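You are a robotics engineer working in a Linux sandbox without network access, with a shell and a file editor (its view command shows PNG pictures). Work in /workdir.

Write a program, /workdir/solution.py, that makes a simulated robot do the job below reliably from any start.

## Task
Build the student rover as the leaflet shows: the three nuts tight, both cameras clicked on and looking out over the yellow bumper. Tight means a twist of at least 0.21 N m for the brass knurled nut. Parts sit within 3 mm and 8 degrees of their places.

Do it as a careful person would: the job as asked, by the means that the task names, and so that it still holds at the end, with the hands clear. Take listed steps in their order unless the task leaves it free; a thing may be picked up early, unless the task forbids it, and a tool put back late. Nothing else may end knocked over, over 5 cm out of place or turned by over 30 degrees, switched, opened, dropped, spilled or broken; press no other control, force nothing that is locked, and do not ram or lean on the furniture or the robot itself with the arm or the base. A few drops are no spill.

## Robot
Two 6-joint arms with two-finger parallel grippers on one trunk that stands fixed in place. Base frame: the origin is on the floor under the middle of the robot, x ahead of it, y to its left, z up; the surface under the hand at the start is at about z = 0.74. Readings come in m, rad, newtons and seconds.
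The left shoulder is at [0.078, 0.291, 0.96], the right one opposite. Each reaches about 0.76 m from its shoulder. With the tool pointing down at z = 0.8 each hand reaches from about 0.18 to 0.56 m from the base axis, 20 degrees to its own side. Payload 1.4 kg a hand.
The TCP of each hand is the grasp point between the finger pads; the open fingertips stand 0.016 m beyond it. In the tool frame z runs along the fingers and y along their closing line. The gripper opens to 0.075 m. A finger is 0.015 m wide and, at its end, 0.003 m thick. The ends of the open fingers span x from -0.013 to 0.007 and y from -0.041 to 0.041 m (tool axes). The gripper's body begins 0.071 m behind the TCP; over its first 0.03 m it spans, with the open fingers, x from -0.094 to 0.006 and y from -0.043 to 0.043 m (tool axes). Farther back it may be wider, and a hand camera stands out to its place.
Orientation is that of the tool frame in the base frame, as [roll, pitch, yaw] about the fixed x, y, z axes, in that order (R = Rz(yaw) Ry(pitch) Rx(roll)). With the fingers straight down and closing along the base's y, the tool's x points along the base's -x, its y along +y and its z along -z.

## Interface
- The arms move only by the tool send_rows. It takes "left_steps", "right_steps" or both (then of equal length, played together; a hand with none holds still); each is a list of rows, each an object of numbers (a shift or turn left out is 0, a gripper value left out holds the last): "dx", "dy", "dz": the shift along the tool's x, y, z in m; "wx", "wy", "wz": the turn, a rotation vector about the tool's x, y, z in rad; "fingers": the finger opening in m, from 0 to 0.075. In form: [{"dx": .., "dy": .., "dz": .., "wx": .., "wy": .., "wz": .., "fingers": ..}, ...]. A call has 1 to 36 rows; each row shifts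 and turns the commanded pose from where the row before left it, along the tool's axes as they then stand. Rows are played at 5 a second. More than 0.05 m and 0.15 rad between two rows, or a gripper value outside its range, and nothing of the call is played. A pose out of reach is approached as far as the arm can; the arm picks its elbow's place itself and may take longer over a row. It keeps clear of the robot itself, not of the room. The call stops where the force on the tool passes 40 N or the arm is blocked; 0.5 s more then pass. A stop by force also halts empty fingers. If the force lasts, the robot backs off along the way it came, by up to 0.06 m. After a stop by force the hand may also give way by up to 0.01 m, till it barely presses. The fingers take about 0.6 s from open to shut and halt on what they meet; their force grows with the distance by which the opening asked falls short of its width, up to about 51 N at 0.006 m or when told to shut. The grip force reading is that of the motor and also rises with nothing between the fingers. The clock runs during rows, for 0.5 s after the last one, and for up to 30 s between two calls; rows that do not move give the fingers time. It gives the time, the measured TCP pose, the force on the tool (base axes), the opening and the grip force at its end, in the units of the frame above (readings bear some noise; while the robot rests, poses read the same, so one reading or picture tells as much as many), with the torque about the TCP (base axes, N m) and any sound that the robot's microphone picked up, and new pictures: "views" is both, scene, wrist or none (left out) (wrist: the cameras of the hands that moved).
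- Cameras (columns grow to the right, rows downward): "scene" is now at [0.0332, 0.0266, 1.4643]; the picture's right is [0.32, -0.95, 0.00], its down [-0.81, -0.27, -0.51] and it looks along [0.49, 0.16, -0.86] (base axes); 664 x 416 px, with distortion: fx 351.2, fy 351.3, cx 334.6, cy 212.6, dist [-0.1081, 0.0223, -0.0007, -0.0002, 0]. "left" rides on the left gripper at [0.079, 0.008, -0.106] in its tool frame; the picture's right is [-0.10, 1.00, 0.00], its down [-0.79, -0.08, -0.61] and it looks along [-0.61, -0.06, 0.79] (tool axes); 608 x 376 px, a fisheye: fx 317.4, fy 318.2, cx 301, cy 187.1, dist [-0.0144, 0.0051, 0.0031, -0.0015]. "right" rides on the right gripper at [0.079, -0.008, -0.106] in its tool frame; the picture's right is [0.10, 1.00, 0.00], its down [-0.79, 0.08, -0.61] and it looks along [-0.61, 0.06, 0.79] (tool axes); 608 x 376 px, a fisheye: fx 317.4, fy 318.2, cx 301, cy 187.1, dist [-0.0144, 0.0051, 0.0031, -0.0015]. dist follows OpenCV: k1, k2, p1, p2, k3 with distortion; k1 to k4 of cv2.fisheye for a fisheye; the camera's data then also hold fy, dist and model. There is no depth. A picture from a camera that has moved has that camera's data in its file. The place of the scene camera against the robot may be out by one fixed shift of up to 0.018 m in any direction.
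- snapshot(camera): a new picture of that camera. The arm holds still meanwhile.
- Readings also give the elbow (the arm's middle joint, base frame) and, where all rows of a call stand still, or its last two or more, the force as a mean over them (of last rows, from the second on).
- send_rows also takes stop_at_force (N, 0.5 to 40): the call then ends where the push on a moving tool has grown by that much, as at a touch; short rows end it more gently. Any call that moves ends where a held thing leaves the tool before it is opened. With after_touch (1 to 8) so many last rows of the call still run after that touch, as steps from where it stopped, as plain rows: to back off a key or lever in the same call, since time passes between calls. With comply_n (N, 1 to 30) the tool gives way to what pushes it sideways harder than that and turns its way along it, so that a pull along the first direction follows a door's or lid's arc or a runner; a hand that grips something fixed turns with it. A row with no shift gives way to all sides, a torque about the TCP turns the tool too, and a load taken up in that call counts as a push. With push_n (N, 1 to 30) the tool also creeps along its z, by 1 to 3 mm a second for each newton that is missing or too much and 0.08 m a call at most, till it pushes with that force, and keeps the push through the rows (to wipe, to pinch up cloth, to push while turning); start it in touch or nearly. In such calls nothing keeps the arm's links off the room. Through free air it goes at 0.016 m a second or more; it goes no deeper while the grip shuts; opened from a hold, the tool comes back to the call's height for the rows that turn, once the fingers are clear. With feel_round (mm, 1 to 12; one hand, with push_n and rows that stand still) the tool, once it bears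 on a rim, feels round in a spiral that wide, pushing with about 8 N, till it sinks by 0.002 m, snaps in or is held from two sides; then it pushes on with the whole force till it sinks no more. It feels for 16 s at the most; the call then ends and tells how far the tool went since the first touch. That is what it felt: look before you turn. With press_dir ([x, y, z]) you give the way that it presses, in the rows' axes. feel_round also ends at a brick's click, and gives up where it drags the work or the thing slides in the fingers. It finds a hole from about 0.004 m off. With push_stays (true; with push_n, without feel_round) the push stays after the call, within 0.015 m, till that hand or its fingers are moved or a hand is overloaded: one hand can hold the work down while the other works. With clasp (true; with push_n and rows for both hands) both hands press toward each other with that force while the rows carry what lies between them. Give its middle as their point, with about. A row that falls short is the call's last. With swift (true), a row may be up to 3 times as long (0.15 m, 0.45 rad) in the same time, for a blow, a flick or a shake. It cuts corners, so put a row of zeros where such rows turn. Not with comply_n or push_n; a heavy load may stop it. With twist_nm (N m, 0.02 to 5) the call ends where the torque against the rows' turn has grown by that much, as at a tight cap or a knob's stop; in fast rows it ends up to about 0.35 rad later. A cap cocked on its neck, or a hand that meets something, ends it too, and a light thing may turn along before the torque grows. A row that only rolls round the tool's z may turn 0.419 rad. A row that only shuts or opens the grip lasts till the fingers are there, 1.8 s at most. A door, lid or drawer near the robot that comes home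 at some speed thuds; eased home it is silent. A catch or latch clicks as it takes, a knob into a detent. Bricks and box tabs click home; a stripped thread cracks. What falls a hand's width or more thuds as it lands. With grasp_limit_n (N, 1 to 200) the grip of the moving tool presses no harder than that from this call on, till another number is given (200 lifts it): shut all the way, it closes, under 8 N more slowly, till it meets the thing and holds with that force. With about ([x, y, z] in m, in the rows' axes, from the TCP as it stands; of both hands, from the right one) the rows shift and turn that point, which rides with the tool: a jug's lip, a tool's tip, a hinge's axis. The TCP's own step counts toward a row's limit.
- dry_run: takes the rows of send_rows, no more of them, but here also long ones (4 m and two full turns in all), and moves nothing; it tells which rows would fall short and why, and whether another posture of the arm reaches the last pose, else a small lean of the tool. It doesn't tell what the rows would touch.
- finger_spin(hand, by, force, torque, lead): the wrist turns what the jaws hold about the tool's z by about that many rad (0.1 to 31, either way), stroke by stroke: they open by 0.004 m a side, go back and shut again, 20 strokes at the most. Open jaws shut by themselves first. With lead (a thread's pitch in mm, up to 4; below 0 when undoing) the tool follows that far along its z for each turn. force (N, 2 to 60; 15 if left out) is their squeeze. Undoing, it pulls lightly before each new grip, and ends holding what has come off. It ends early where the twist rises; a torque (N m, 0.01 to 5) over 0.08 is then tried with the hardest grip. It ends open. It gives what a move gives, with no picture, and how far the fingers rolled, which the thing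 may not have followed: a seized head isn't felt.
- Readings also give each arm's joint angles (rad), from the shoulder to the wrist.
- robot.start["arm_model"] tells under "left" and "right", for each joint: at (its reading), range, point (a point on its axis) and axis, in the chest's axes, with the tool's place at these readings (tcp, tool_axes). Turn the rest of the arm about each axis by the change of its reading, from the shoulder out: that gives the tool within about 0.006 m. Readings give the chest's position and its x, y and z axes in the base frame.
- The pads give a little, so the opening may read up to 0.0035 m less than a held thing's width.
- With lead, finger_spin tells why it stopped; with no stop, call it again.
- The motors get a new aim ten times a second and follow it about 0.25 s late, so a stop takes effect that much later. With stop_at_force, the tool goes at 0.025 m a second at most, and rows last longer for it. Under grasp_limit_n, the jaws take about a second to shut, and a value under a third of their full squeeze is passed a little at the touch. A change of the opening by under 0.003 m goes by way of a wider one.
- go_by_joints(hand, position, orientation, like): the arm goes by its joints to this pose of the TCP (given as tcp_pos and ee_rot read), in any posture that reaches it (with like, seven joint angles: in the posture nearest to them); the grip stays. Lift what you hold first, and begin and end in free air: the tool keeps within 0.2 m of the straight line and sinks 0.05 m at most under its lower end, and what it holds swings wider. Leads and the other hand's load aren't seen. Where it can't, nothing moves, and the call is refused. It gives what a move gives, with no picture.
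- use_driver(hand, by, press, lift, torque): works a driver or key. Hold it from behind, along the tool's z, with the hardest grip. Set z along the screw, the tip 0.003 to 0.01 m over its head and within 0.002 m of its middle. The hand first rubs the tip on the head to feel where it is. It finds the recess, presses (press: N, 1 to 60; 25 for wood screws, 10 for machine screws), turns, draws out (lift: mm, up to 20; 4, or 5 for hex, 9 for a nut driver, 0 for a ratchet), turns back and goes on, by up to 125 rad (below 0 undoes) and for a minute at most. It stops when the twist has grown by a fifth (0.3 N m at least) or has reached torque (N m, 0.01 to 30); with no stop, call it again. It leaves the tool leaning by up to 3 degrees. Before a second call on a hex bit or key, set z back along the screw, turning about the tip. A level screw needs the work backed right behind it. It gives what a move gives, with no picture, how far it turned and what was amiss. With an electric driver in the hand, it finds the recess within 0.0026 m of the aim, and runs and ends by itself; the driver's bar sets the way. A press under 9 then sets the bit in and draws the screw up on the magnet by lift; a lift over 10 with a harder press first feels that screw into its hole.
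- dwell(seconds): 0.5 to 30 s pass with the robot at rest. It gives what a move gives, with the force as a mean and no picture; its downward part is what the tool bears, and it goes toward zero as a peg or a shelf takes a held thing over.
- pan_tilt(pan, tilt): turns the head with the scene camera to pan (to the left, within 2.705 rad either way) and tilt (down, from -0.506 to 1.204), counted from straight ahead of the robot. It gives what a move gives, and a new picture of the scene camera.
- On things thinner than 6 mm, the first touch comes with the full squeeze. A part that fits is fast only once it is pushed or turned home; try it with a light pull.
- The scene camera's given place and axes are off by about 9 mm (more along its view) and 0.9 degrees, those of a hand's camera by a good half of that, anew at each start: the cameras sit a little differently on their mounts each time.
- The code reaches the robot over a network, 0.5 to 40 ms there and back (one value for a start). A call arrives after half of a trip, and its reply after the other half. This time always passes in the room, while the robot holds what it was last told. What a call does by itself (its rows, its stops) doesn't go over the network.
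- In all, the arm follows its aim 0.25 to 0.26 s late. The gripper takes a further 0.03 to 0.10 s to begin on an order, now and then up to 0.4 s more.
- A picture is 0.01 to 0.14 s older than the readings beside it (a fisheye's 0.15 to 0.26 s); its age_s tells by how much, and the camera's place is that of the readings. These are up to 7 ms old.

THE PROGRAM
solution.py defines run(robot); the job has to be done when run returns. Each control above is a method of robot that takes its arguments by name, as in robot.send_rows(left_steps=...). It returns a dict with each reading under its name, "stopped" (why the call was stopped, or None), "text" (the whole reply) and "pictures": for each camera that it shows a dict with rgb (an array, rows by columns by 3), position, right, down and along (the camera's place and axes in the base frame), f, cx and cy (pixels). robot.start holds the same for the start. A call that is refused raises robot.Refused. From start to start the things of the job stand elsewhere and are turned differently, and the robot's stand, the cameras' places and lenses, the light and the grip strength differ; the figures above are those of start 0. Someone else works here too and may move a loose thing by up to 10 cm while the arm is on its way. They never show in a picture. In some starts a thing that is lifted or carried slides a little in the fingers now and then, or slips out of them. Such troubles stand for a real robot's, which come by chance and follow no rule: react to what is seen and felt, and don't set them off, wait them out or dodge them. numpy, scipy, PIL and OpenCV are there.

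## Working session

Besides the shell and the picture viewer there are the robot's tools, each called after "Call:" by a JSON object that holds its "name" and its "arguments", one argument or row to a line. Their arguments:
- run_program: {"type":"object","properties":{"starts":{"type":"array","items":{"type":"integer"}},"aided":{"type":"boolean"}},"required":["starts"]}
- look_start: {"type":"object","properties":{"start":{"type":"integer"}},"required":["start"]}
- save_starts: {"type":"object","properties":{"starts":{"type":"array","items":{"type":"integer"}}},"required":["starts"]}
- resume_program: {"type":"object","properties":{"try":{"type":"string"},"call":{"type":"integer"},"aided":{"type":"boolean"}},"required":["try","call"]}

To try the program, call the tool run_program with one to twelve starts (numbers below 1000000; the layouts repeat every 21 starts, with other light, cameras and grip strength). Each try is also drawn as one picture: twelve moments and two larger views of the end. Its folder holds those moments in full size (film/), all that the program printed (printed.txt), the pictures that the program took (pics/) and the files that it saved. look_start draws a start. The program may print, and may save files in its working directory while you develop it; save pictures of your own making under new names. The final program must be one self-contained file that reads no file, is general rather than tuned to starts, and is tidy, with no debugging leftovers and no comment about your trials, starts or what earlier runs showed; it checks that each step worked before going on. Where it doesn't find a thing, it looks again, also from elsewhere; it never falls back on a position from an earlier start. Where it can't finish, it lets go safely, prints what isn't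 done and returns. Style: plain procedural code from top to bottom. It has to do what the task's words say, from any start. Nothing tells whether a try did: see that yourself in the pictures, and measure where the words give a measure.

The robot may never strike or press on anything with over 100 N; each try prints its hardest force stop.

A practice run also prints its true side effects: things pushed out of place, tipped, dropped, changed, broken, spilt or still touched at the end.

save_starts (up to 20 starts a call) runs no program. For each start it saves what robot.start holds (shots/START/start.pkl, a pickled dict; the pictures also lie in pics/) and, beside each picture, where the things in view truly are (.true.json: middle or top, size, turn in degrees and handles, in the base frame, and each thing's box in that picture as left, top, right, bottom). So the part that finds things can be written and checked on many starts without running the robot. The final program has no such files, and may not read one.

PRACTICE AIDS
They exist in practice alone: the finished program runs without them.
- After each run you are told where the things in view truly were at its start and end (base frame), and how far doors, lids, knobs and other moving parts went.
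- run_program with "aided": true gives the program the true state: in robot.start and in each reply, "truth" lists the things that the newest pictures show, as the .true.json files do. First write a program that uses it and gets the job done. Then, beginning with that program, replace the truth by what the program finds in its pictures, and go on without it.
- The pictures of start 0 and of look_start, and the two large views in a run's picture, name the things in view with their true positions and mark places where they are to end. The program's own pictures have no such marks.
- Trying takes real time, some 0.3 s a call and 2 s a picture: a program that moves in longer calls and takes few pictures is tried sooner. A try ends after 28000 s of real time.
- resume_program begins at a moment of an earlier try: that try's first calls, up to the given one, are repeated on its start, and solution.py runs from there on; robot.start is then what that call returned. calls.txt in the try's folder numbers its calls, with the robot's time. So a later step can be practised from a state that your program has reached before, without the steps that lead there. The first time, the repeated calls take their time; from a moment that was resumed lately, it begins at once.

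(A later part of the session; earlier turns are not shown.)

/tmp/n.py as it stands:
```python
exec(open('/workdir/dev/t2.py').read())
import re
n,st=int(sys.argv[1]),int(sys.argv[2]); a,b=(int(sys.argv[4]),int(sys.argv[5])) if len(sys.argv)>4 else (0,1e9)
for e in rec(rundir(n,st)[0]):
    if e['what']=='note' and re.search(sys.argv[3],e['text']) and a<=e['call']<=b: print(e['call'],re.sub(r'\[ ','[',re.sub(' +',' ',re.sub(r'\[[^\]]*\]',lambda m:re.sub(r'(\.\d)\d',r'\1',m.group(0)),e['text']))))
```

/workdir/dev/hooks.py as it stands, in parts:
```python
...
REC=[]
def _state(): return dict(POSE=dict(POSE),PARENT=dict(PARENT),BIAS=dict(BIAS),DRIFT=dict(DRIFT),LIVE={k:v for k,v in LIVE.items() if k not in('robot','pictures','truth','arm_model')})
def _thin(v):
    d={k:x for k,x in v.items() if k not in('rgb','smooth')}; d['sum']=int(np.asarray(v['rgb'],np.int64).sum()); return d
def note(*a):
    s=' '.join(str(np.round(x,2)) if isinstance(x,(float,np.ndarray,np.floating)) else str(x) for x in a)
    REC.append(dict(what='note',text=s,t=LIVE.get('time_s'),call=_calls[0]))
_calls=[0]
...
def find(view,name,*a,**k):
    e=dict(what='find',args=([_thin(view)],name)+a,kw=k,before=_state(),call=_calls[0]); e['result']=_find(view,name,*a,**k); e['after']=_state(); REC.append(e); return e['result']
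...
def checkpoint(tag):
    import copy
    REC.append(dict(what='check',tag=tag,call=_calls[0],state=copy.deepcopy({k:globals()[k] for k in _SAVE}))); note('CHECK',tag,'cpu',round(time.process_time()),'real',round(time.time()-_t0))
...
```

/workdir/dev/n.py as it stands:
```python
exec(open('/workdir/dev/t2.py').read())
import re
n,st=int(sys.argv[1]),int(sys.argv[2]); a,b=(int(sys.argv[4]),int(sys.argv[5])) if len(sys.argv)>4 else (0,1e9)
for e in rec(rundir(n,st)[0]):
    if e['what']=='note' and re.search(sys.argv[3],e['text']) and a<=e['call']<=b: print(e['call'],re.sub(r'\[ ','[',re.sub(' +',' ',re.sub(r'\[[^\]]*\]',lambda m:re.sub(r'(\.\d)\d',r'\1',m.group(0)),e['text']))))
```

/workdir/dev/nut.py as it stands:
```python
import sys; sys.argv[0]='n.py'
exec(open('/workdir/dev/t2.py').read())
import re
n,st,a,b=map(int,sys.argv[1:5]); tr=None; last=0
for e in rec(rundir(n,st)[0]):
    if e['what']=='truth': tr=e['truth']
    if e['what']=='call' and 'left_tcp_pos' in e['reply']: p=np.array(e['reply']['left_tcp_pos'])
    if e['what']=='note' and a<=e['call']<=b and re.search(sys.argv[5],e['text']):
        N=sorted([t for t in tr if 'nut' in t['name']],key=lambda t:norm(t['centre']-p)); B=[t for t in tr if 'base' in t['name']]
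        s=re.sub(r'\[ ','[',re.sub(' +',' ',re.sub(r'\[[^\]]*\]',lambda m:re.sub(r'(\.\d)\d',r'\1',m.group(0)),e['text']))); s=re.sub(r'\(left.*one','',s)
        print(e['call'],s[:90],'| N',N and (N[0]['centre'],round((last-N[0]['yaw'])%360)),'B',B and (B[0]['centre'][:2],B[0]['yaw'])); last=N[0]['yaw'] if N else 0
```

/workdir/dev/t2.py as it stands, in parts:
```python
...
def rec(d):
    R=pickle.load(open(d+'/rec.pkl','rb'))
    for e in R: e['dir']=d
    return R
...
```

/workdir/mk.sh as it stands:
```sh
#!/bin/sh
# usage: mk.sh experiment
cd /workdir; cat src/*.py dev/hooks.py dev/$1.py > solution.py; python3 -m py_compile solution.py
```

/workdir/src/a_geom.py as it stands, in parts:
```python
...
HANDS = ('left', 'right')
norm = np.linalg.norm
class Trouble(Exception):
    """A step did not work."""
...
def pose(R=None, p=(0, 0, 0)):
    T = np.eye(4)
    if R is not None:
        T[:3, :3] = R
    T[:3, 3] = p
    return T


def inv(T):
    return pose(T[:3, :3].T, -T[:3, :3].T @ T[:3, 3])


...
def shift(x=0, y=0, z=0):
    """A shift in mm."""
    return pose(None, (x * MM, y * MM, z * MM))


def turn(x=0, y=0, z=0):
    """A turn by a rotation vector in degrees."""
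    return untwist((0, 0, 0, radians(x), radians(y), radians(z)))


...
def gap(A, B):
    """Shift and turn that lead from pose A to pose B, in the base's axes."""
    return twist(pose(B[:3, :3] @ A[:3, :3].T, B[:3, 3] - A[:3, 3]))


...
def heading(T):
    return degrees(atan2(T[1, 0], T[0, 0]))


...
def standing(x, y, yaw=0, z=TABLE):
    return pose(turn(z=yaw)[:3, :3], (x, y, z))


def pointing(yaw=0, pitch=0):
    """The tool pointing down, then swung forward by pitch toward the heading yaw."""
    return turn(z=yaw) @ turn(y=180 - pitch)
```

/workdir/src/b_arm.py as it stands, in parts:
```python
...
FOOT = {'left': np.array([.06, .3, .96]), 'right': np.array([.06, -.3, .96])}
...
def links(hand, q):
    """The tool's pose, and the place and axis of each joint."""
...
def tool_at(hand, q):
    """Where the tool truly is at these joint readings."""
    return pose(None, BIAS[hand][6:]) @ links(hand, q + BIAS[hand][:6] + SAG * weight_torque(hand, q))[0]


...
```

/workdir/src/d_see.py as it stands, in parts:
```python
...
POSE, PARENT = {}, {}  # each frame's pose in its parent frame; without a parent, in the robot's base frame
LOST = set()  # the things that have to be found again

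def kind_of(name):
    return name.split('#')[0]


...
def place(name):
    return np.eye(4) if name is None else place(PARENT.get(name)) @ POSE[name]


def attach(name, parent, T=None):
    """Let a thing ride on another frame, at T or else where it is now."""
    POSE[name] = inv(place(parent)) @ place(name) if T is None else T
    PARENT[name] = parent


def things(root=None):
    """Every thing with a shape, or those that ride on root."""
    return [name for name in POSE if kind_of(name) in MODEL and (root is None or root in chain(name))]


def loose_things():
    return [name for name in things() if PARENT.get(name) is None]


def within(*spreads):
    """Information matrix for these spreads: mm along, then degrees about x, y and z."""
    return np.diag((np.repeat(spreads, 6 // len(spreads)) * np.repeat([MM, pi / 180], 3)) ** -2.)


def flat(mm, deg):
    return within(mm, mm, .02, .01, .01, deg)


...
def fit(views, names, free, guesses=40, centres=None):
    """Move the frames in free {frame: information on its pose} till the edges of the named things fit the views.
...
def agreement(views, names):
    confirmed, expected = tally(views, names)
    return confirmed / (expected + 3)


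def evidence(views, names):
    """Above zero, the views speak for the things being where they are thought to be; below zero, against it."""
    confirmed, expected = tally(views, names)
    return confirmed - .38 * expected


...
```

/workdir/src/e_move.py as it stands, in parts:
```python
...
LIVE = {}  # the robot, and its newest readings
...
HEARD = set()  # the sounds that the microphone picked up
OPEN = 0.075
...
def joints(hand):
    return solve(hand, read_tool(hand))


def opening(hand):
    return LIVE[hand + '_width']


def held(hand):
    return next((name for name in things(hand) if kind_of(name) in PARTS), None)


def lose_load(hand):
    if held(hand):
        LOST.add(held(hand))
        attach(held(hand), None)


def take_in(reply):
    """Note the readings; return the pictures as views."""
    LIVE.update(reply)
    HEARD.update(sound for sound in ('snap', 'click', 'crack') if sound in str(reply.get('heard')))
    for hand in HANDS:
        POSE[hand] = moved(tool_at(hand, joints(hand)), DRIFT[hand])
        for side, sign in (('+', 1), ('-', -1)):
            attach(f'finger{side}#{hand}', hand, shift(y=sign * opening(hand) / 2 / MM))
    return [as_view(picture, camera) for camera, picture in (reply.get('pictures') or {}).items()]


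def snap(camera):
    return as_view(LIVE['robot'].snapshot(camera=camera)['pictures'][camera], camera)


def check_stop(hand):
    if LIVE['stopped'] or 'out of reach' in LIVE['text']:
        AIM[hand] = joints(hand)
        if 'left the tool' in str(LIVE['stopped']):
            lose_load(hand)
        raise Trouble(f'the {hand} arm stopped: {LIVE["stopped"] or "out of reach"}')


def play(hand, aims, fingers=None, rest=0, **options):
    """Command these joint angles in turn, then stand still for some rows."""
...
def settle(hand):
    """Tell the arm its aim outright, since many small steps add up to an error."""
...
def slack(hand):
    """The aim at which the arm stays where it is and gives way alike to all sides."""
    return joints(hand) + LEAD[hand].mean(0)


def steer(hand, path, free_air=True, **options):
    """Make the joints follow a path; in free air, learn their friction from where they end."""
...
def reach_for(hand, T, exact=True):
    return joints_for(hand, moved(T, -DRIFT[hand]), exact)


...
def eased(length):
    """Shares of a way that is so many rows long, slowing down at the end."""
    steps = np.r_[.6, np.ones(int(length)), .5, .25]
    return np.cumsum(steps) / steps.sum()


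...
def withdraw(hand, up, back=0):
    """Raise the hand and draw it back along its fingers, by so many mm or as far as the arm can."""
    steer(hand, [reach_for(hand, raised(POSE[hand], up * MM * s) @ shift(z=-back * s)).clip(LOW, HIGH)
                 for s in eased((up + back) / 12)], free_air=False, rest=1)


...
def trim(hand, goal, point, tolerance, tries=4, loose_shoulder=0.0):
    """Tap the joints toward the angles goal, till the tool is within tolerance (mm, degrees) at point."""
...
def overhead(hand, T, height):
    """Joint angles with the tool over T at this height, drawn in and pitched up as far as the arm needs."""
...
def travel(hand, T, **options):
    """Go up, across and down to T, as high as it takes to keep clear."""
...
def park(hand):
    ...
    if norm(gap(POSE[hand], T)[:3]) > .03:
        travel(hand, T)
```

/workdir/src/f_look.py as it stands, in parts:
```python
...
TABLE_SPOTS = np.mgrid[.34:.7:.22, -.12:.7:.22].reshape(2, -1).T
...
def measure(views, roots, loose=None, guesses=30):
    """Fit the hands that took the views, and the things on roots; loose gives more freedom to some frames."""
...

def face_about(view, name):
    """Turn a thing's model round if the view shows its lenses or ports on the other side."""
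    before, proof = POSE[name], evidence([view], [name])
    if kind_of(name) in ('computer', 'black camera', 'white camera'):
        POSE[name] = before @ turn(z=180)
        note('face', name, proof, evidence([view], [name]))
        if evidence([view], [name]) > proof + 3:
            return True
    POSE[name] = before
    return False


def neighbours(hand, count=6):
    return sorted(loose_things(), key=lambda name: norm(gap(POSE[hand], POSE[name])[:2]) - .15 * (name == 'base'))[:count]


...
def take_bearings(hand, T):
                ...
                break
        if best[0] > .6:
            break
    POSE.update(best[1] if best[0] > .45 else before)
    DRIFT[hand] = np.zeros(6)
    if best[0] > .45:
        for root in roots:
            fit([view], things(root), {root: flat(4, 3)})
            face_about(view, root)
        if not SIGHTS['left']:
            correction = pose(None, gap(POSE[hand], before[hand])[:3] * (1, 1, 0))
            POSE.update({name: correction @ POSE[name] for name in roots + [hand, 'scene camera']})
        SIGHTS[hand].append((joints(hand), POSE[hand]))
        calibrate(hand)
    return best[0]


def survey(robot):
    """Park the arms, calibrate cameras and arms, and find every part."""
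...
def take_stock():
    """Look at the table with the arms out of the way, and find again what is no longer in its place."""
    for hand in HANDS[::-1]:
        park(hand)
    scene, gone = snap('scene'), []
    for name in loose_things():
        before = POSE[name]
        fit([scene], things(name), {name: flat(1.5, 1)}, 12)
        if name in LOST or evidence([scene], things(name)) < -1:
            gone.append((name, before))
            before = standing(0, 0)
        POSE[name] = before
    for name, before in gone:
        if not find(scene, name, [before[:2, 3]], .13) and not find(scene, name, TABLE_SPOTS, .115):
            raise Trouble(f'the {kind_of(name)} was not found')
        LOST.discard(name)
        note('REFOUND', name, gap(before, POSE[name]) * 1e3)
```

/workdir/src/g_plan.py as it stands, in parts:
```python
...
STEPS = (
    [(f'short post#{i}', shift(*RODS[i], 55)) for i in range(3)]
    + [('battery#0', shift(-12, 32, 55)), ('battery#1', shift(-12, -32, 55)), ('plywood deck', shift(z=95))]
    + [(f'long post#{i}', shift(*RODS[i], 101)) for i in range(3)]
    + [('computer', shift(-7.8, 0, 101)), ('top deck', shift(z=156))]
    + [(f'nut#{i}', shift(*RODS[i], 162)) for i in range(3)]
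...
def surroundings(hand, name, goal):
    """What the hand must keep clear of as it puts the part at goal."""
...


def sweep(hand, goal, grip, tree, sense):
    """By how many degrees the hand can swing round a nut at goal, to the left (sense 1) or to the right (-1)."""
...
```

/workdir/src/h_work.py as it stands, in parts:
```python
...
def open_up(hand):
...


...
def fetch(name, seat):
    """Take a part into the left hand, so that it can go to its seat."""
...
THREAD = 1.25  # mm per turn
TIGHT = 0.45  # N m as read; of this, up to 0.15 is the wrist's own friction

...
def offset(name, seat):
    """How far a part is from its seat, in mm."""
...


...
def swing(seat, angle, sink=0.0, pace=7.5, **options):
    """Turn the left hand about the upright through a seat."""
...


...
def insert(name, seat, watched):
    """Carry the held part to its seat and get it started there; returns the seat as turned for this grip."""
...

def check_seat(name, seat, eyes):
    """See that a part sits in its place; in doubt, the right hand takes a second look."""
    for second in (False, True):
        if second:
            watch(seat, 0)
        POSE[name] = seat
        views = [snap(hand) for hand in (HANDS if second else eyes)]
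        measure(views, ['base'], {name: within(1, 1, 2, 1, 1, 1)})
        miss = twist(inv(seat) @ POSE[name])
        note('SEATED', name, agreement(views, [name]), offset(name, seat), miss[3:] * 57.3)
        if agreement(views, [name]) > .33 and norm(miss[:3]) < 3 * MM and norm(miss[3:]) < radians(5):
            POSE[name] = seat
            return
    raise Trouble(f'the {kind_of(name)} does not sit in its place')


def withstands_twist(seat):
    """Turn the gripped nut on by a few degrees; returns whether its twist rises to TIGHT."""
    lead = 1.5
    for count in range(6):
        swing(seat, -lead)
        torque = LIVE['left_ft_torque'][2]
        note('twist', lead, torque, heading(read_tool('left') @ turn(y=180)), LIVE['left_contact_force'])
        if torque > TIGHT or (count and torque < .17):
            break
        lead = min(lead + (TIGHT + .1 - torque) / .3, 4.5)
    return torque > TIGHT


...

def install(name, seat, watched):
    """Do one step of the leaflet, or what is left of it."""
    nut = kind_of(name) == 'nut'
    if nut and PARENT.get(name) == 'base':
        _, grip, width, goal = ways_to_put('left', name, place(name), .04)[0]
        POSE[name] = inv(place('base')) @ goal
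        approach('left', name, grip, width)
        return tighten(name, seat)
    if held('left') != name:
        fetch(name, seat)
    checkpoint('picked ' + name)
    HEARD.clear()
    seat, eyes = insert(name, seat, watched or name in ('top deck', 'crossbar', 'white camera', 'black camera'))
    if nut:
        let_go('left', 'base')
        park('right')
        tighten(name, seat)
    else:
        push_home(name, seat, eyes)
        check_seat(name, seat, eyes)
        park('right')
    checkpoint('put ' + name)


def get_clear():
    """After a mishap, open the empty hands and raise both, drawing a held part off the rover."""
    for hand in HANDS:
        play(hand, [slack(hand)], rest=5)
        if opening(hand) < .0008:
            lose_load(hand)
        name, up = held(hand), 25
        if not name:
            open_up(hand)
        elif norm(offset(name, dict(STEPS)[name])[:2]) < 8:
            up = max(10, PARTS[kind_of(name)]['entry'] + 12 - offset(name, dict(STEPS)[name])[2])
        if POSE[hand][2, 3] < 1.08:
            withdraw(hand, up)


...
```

```bash
cd /workdir && python3 dev/nut.py 19 25 681 717 'stroke|twist|end' | sed 's/B (.*//; s/\] 0\.[0-9]* 0\.[0-9]* \[[^|]*/]/; s/N (\[[^]]*\]//' | cut -c1-150; python3 dev/n.py 19 25 'stroke|twist|^end' 880 904 | cut -c1-50;  python3 dev/n.py 19 25 'stroke|twist|^end' 1085 1125 | cut -c1-50; python3 - <<'E'
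import pickle
R=pickle.load(open('/workdir/runs/019_start25/rec.pkl','rb'))
t=None
for e in R:
    if e['what']=='call' and 600<=e['call']<=612:
        print(e['call'],e['name'],round(e['reply']['time_s']-(t or 0),2),end='; '); t=e['reply']['time_s']
print([(e['text'][6:18],e['t']) for e in R if e['what']=='note' and e['text'].startswith('CHECK put')])
E
```

```text
685 stroke 45 [-0.1 0.3 -0.1]| , 134) 
688 twist 1.5 0.12 10.52 [9.3, -2.1, 1.9] | , 0) 
689 twist 2.93 0.11 8.4 [8.8, -1.7, 0.9] | , 0) 
690 end 0.26 25.5 26.6 [-10.1, 0.7, -0.2] | , 0) 
695 stroke 45 [-0.1 0.3 -0.1]| , 46) 
698 twist 1.5 0.2 11.09 [4.2, -1.3, 0.6] | , 0) 
699 twist 2.67 0.24 9.66 [9.6, -1.5, 1.7] | , 0) 
700 twist 3.7 0.28 7.2 [8.5, -2.3, 0.5] | , 0) 
701 twist 4.5 0.3 4.1 [9.2, -4.1, 2.3] | , 0) 
702 twist 4.5 0.41 1.07 [9.2, -3.6, 3.5] | , 0) 
703 twist 4.5 0.45 -1.52 [5.2, -2.1, 4.3] | , 0) 
704 end 0.49 27.4 26.6 [-9.2, -1.7, 0.3] | , 0) 
709 stroke 45 [-0.1 0.3 -0.1]| , 20) 
711 twist 1.5 0.33 10.86 [7.9, -3.1, 1.3] | , 0) 
712 twist 2.23 0.37 10.69 [8.4, -2.6, 2.0] | , 0) 
713 twist 2.83 0.5 10.18 [9.6, -4.2, 2.0] | , 0) 
716 stroke done | , 0) 
882 stroke 45 [-0.1 0.2 -0.2] 0.64 0.72 [-1.5 -0.5
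886 twist 1.5 0.11 15.5 [-0.1, -0.1, -0.2]
887 twist 2.97 0.12 12.87 [-0.5, 0.0, 1.3]
888 end 0.41 26.0 26.6 [-7.5, -1.2, -0.7]
893 stroke 45 [-0.2 0.2 -0.1 ] 0.64 0.72 [-0.2 0.4
895 twist 1.5 0.29 16.88 [1.3, -0.5, 0.3]
896 twist 2.37 0.35 16.54 [-1.8, -0.3, 0.4]
897 twist 3.03 0.3 14.99 [3.7, -0.8, 1.0]
898 twist 3.87 0.38 13.21 [4.2, -0.9, 3.1]
899 twist 4.43 0.44 11.09 [6.7, -1.1, 3.8]
900 twist 4.5 0.49 9.32 [-0.5, -1.5, -0.1]
903 stroke done
1085 stroke 45 [-0.1 0.3 -0.0] 0.7 0.72 [0.5 0.1 -
1087 twist 1.5 0.27 -5.99 [2.5, -1.2, 1.1]
1088 twist 2.43 0.25 -7.02 [3.4, -1.1, 2.7]
1089 twist 3.43 0.28 -9.09 [5.7, -3.2, 1.9]
1090 twist 4.33 0.27 -11.72 [6.5, -3.3, 1.5]
1091 twist 4.5 0.33 -14.19 [7.5, -2.7, 1.8]
1092 twist 4.5 0.38 -16.71 [3.2, -1.9, 3.0]
1093 end 0.21 24.9 26.3 [-7.4, 2.1, 0.1]
1098 stroke 45 [-0.0 0.3 -0.1] 0.7 0.72 [-0.5 1.2 
1101 twist 1.5 0.27 -4.45 [1.2, -1.0, 0.5]
1102 twist 2.43 0.44 -4.67 [1.5, -2.2, 1.6]
1103 twist 2.8 0.42 -4.9 [1.6, -1.5, 1.4]
1104 twist 3.23 0.47 -5.31 [3.2, -1.4, 2.7]
1107 stroke done
1118 stroke 45 [-0.1 0.2 -0.0] 0.57 0.7 [0.1 4.3 -
1121 twist 1.5 0.25 14.42 [7.7, -2.1, 1.5]
1122 twist 2.5 0.41 14.07 [7.8, -2.7, 1.8]
1123 twist 2.97 0.51 13.73 [8.1, -4.6, 0.5]
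600 go_by_joints 811.8; 602 send_rows 1.4; 603 send_rows 1.6; 604 send_rows 4.1; 605 send_rows 1.0; 606 send_rows 1.1; 607 send_rows 3.9; 608 go_by_joints 0.7; 610 send_rows 1.5; 611 send_rows 1.6; 612 send_rows 4.1; [('put nut#0 cp', 980.8), ('put nut#1 cp', 1301.8), ('put nut#2 cp', 1639.8), ('put black ca', 1719.2), ('put mast#0 c', 1763.7), ('put mast#1 c', 1804.2), ('put crossbar', 1865.1), ('put white ca', 1925.6)]
```

```bash
cd /workdir && python3 - <<'E'
import pickle
R=pickle.load(open('/workdir/runs/018_start18/rec.pkl','rb'))
T=[e for e in R if e['what']=='truth'][-1]
for t in T['truth']:
    if 'nut' in t['name'] or 'mast' in t['name']: print(t)
print(sorted({t['name'] for e in R if e['what']=='truth' for t in e['truth']}))
for e in R:
    if e['what']=='call' and 'left the tool' in str(e['reply'].get('stopped')): print(e['call'],e['reply']['left_width'],e['reply']['left_tcp_pos'],e['reply'].get('heard'))
E
python3 - <<'E'
def sub(f,a,b):
    s=open(f).read(); assert s.count(a)==1,(f,a); open(f,'w').write(s.replace(a,b))
import os; os.chdir('/workdir')
s=open('src/h_work.py').read()
a=s.index('def withstands_twist'); b=s.index('def install')
s=s[:a]+'''def stroke(seat, span, height):
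    """Turn the nut by span degrees, in short steps once it is nearly down; returns whether it has got tight."""
    step = (height - .8) / THREAD * 360
    play('left', [slack('left')], fingers=0, rest=4, grasp_limit_n=25 if step > 13 else 200)
    while span > 0:
        step = min(span, max(13, step))
        swing(seat, -step, step / 360 * THREAD, grasp_limit_n=25 if step > 13 else 200)
        note('end', round(step), LIVE['left_ft_torque'][2], LIVE['left_gripper_force'], opening('left') * 1e3, LIVE['left_contact_force'])
        if LIVE['left_ft_torque'][2] > TIGHT:
            return True
        span, step = span - step, 0
    return False


def tighten(name, seat):
    """Screw down a started nut that stands between the open fingers, stroke by stroke, till it is tight."""
    grip = shift(z=11) @ pose((inv(place('base') @ seat) @ POSE['left'])[:3, :3]) @ shift(z=-10)
    tree, height = surroundings('left', name, place(name)), np.clip(offset(name, seat)[2], 0, 8)
    left, right = (sweep('left', place('base') @ seat @ shift(z=4), grip, tree, sense) for sense in (1, -1))
    span = np.clip(left + right, 20, 150)
    first = (left - right + span) / 2
    for _ in range(9 * 360 // span):
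        POSE[name] = seat @ shift(z=height)
        now = heading(inv(place(name)) @ POSE['left'] @ inv(grip))
        steer('left', [reach_for('left', place(name) @ turn(z=now + (first - now) * s) @ grip)
                       for s in eased(abs(first - now) / 7.5)], free_air=False)
        settle('left')
        view = snap('left')
        measure([view], ['base'], {name: within(.3, .3, 1, .5, .5, 1)})
        height, T = np.clip(offset(name, seat)[2], 0, 8), place(name) @ turn(z=first) @ grip
        note('stroke', span, offset(name, seat), agreement([view], [name]), agreement([view], things('base')), gap(T, POSE['left']) * 1e3)
        if agreement([view], [name]) < .22 or evidence([view], things('base')) < 0:
            raise Trouble('the nut is not where it was')
        trim('left', reach_for('left', T), place(name)[:3, 3], (2, 2.5, 2, 3, 3, 15))
        tight = stroke(seat, span, height) and height < 1.5
        open_up('left')
        if 'crack' in HEARD:
            break
        if tight:
            POSE[name] = seat
            return withdraw('left', 15, 20)
        height = max(0, height - span / 360 * THREAD)
    raise Trouble('the nut does not get tight')


'''+s[b:]
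s=s.replace('''        check_seat(name, seat, eyes)
''','''        if 'camera' not in name:
            check_seat(name, seat, eyes)
''').replace('TIGHT = 0.45','TIGHT = 0.43')
open('src/h_work.py','w').write(s)
s=open('src/f_look.py').read()
a=s.index('def face_about'); b=s.index('def neighbours')
s=(s[:a]+s[b:]).replace("            face_about(view, root)\n","")
open('src/f_look.py','w').write(s)
E
python3 dev/v.py 18 25 1003 draw=0 2>&1 | tail -3; cat dev/v.py; ls runs/018_start25/pics | sed -n '1,14p' | tr '\n' ' '
```

```text
{'name': 'mast rod', 'centre': [0.534, -0.13, 0.789], 'size': [0.013, 0.013, 0.094], 'yaw': -90.0, 'tilt': 0, 'foot_top_z': [0.742, 0.836]}
{'name': 'mast rod', 'centre': [0.586, -0.13, 0.789], 'size': [0.013, 0.013, 0.094], 'yaw': -90.0, 'tilt': 0, 'foot_top_z': [0.742, 0.836]}
{'name': 'brass knurled nut', 'centre': [0.553, 0.265, 0.91], 'size': [0.028, 0.028, 0.016], 'yaw': -149.0, 'tilt': 0, 'foot_top_z': [0.902, 0.918]}
{'name': 'brass knurled nut', 'centre': [0.438, 0.278, 0.91], 'size': [0.028, 0.028, 0.016], 'yaw': -149.0, 'tilt': 0, 'foot_top_z': [0.902, 0.918]}
{'name': 'brass knurled nut', 'centre': [0.317, -0.065, 0.754], 'size': [0.028, 0.028, 0.016], 'yaw': 134.0, 'tilt': 90, 'foot_top_z': [0.734, 0.774]}
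['black top deck', 'blue battery pack', 'brass knurled nut', 'long silver post', 'mast rod', 'mini computer', 'plywood deck', 'red crossbar', 'round drive base', 'short black post']
224 0.0 [0.3404, 0.4615, 0.9377] None
855 0.0 [0.2998, -0.0877, 0.8193] None
# v.py run start calls... : overlays of measure calls
exec(open('/workdir/dev/t2.py').read())
import re
a=[x for x in sys.argv[1:] if '=' not in x]; o=dict(s=2,pad=110,n=4,draw=1,pre=0,gam=.7); o.update({x.split('=')[0]:eval(x.split('=')[1]) for x in sys.argv if '=' in x})
ims=[]; n,st=int(a[0]),int(a[1]); R=rec(rundir(n,st)[0])
if os.path.exists('/tmp/m.png'): os.remove('/tmp/m.png')
for c in a[2:]:
    if ':' in c: st,c=c.split(':'); R=rec(rundir(n,int(st))[0])
    e=[e for e in R if e['what']=='measure' and e['call']<=int(c)][-1]; setstate(e['before' if o['pre'] else 'after'])
    V=views_of(e); h=V[0]['frame'].split()[0]
    for k,v in enumerate(V):
        z=1 if k==0 else 2
        ims.append(lab(overlay(v,[n for r in e['args'][1] for n in things(r)],o['s']*z,carry(POSE[h],(0,0,.015)) if o['pad'] and h in POSE else False,pad=o['pad']/z,draw=o['draw'],gam=o['gam']),e['call']))
mont(ims,o['n'])
000_left.json 000_left.png 000_right.json 000_right.png 000_scene.json 000_scene.png 004_left.json 004_left.png 009_right.json 009_right.png 010_scene.json 010_scene.png 014_left.json 014_left.png 
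```

```bash
cd /workdir && cat > dev/ed.py <<'E'
import os; os.chdir('/workdir')
def sub(f,a,b):
    f='src/'+[x for x in os.listdir('src') if x.startswith(f)][0]
    s=open(f).read(); assert s.count(a)==1,(f,a,s.count(a)); open(f,'w').write(s.replace(a,b))
def cut(f,a,b,new):
    f='src/'+[x for x in os.listdir('src') if x.startswith(f)][0]
    s=open(f).read(); i=s.index(a); j=s.index(b,i+1) if b else len(s); open(f,'w').write(s[:i]+new+s[j:])
E
python3 - <<'E'
exec(open('dev/ed.py').read())
sub('d',"LOST = set()  # the things that have to be found again","LOST = {}  # the things that have to be found again, each with where it was last")
sub('d',"def things(root=None):",'''def lose(name):
    """Take a thing off the table, in thought, till it is found again."""
    LOST.setdefault(name, place(name)[:2, 3])
    attach(name, None, standing(0, 0))


def things(root=None):''')
cut('e','def lose_load','def take_in','')
sub('e',"""        if 'left the tool' in str(LIVE['stopped']):
            lose_load(hand)""","""        if 'left the tool' in str(LIVE['stopped']) and held(hand):
            lose(held(hand))""")
sub('h',"""        if opening(hand) < .0008:
            lose_load(hand)""","""        if opening(hand) < .0008 and held(hand):
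            lose(held(hand))""")
cut('f',"    scene, gone = snap",None,'''    scene = snap('scene')
    for name in loose_things():
        before = POSE[name]
        fit([scene], things(name), {name: flat(1.5, 1)}, 12)
        gone = evidence([scene], things(name)) < -1
        POSE[name] = before
        if gone:
            lose(name)
    for name, spot in list(LOST.items()):
        if not find(scene, name, [spot], .13) and not find(scene, name, TABLE_SPOTS, .115):
            raise Trouble(f'the {kind_of(name)} was not found')
        del LOST[name]
        note('REFOUND', name, (POSE[name][:2, 3] - spot) * 1e3)
''')
E
cat >> dev/hooks.py <<'E'
import random
DROPS={}
_steer=steer
def steer(hand,path,*a,**k):
    name=held(hand)
    if name in DROPS and traceback.extract_stack()[-2].name=='travel':
        P=np.array([links(hand,q)[0][:3,3] for q in [joints(hand)]+list(path)]); d=np.cumsum(norm(np.diff(P,axis=0),axis=1))
        n=min(len(path),1+int((d<DROPS.pop(name)).sum()))
        _steer(hand,path[:n],False); note('DROP',name,place(name)[:3,3]*1e3)
        play(hand,[],fingers=opening(hand)+.01,rest=3); lose(name)
        raise Trouble('dropped on purpose')
    return _steer(hand,path,*a,**k)
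E
cat > dev/x4.py <<'E'
def experiment(robot):
    survey(robot); checkpoint('survey')
    rng=random.Random(int(robot.start['left_tcp_pos'][0]*1e4+robot.start['right_tcp_pos'][1]*1e7))
    names=[rng.choice(['short post#%d'%i for i in range(3)]+['long post#%d'%i for i in range(3)]+['mast#0','mast#1'])]
    names+=rng.sample(['nut#0','nut#1','battery#0','computer','white camera','black camera','crossbar','plywood deck','top deck'],4)
    names.insert(1,rng.choice([n for n in ('short post#0','long post#2','mast#0','long post#0') if kind_of(n)!=kind_of(names[0])]))
    for name in names[::-1]:
        seat=dict(STEPS)[name]; DROPS[name]=rng.uniform(0,.17)
        try:
            fetch(name,seat); insert(name,seat,False)
        except Trouble as t:
            note('TROUBLE',name,t)
            try:
                get_clear(); park('right'); park('left')
                v=snap('scene'); REC.append(dict(what='dropview',name=name,view=_thin(v),call=_calls[0],state=_state(),lost=dict(LOST)))
                if name in LOST:
                    for hand in HANDS:
                        out=LOST[name]-FOOT[hand][:2]
                        if norm(out)>.68: continue
                        T=standing(*LOST[name])@pointing(degrees(atan2(out[1],out[0])),12)@shift(z=-210)
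                        travel(hand,tool_at(hand,overhead(hand,T,T[2,3])),fingers=OPEN); v=snap(hand); measure([v],neighbours(hand,12))
                        REC.append(dict(what='dropview',name=name,view=_thin(v),call=_calls[0],state=_state(),lost=dict(LOST))); park(hand)
            except Trouble as t: note('TROUBLE2',t)
E
./mk.sh x4
```

```text
(no output)
```

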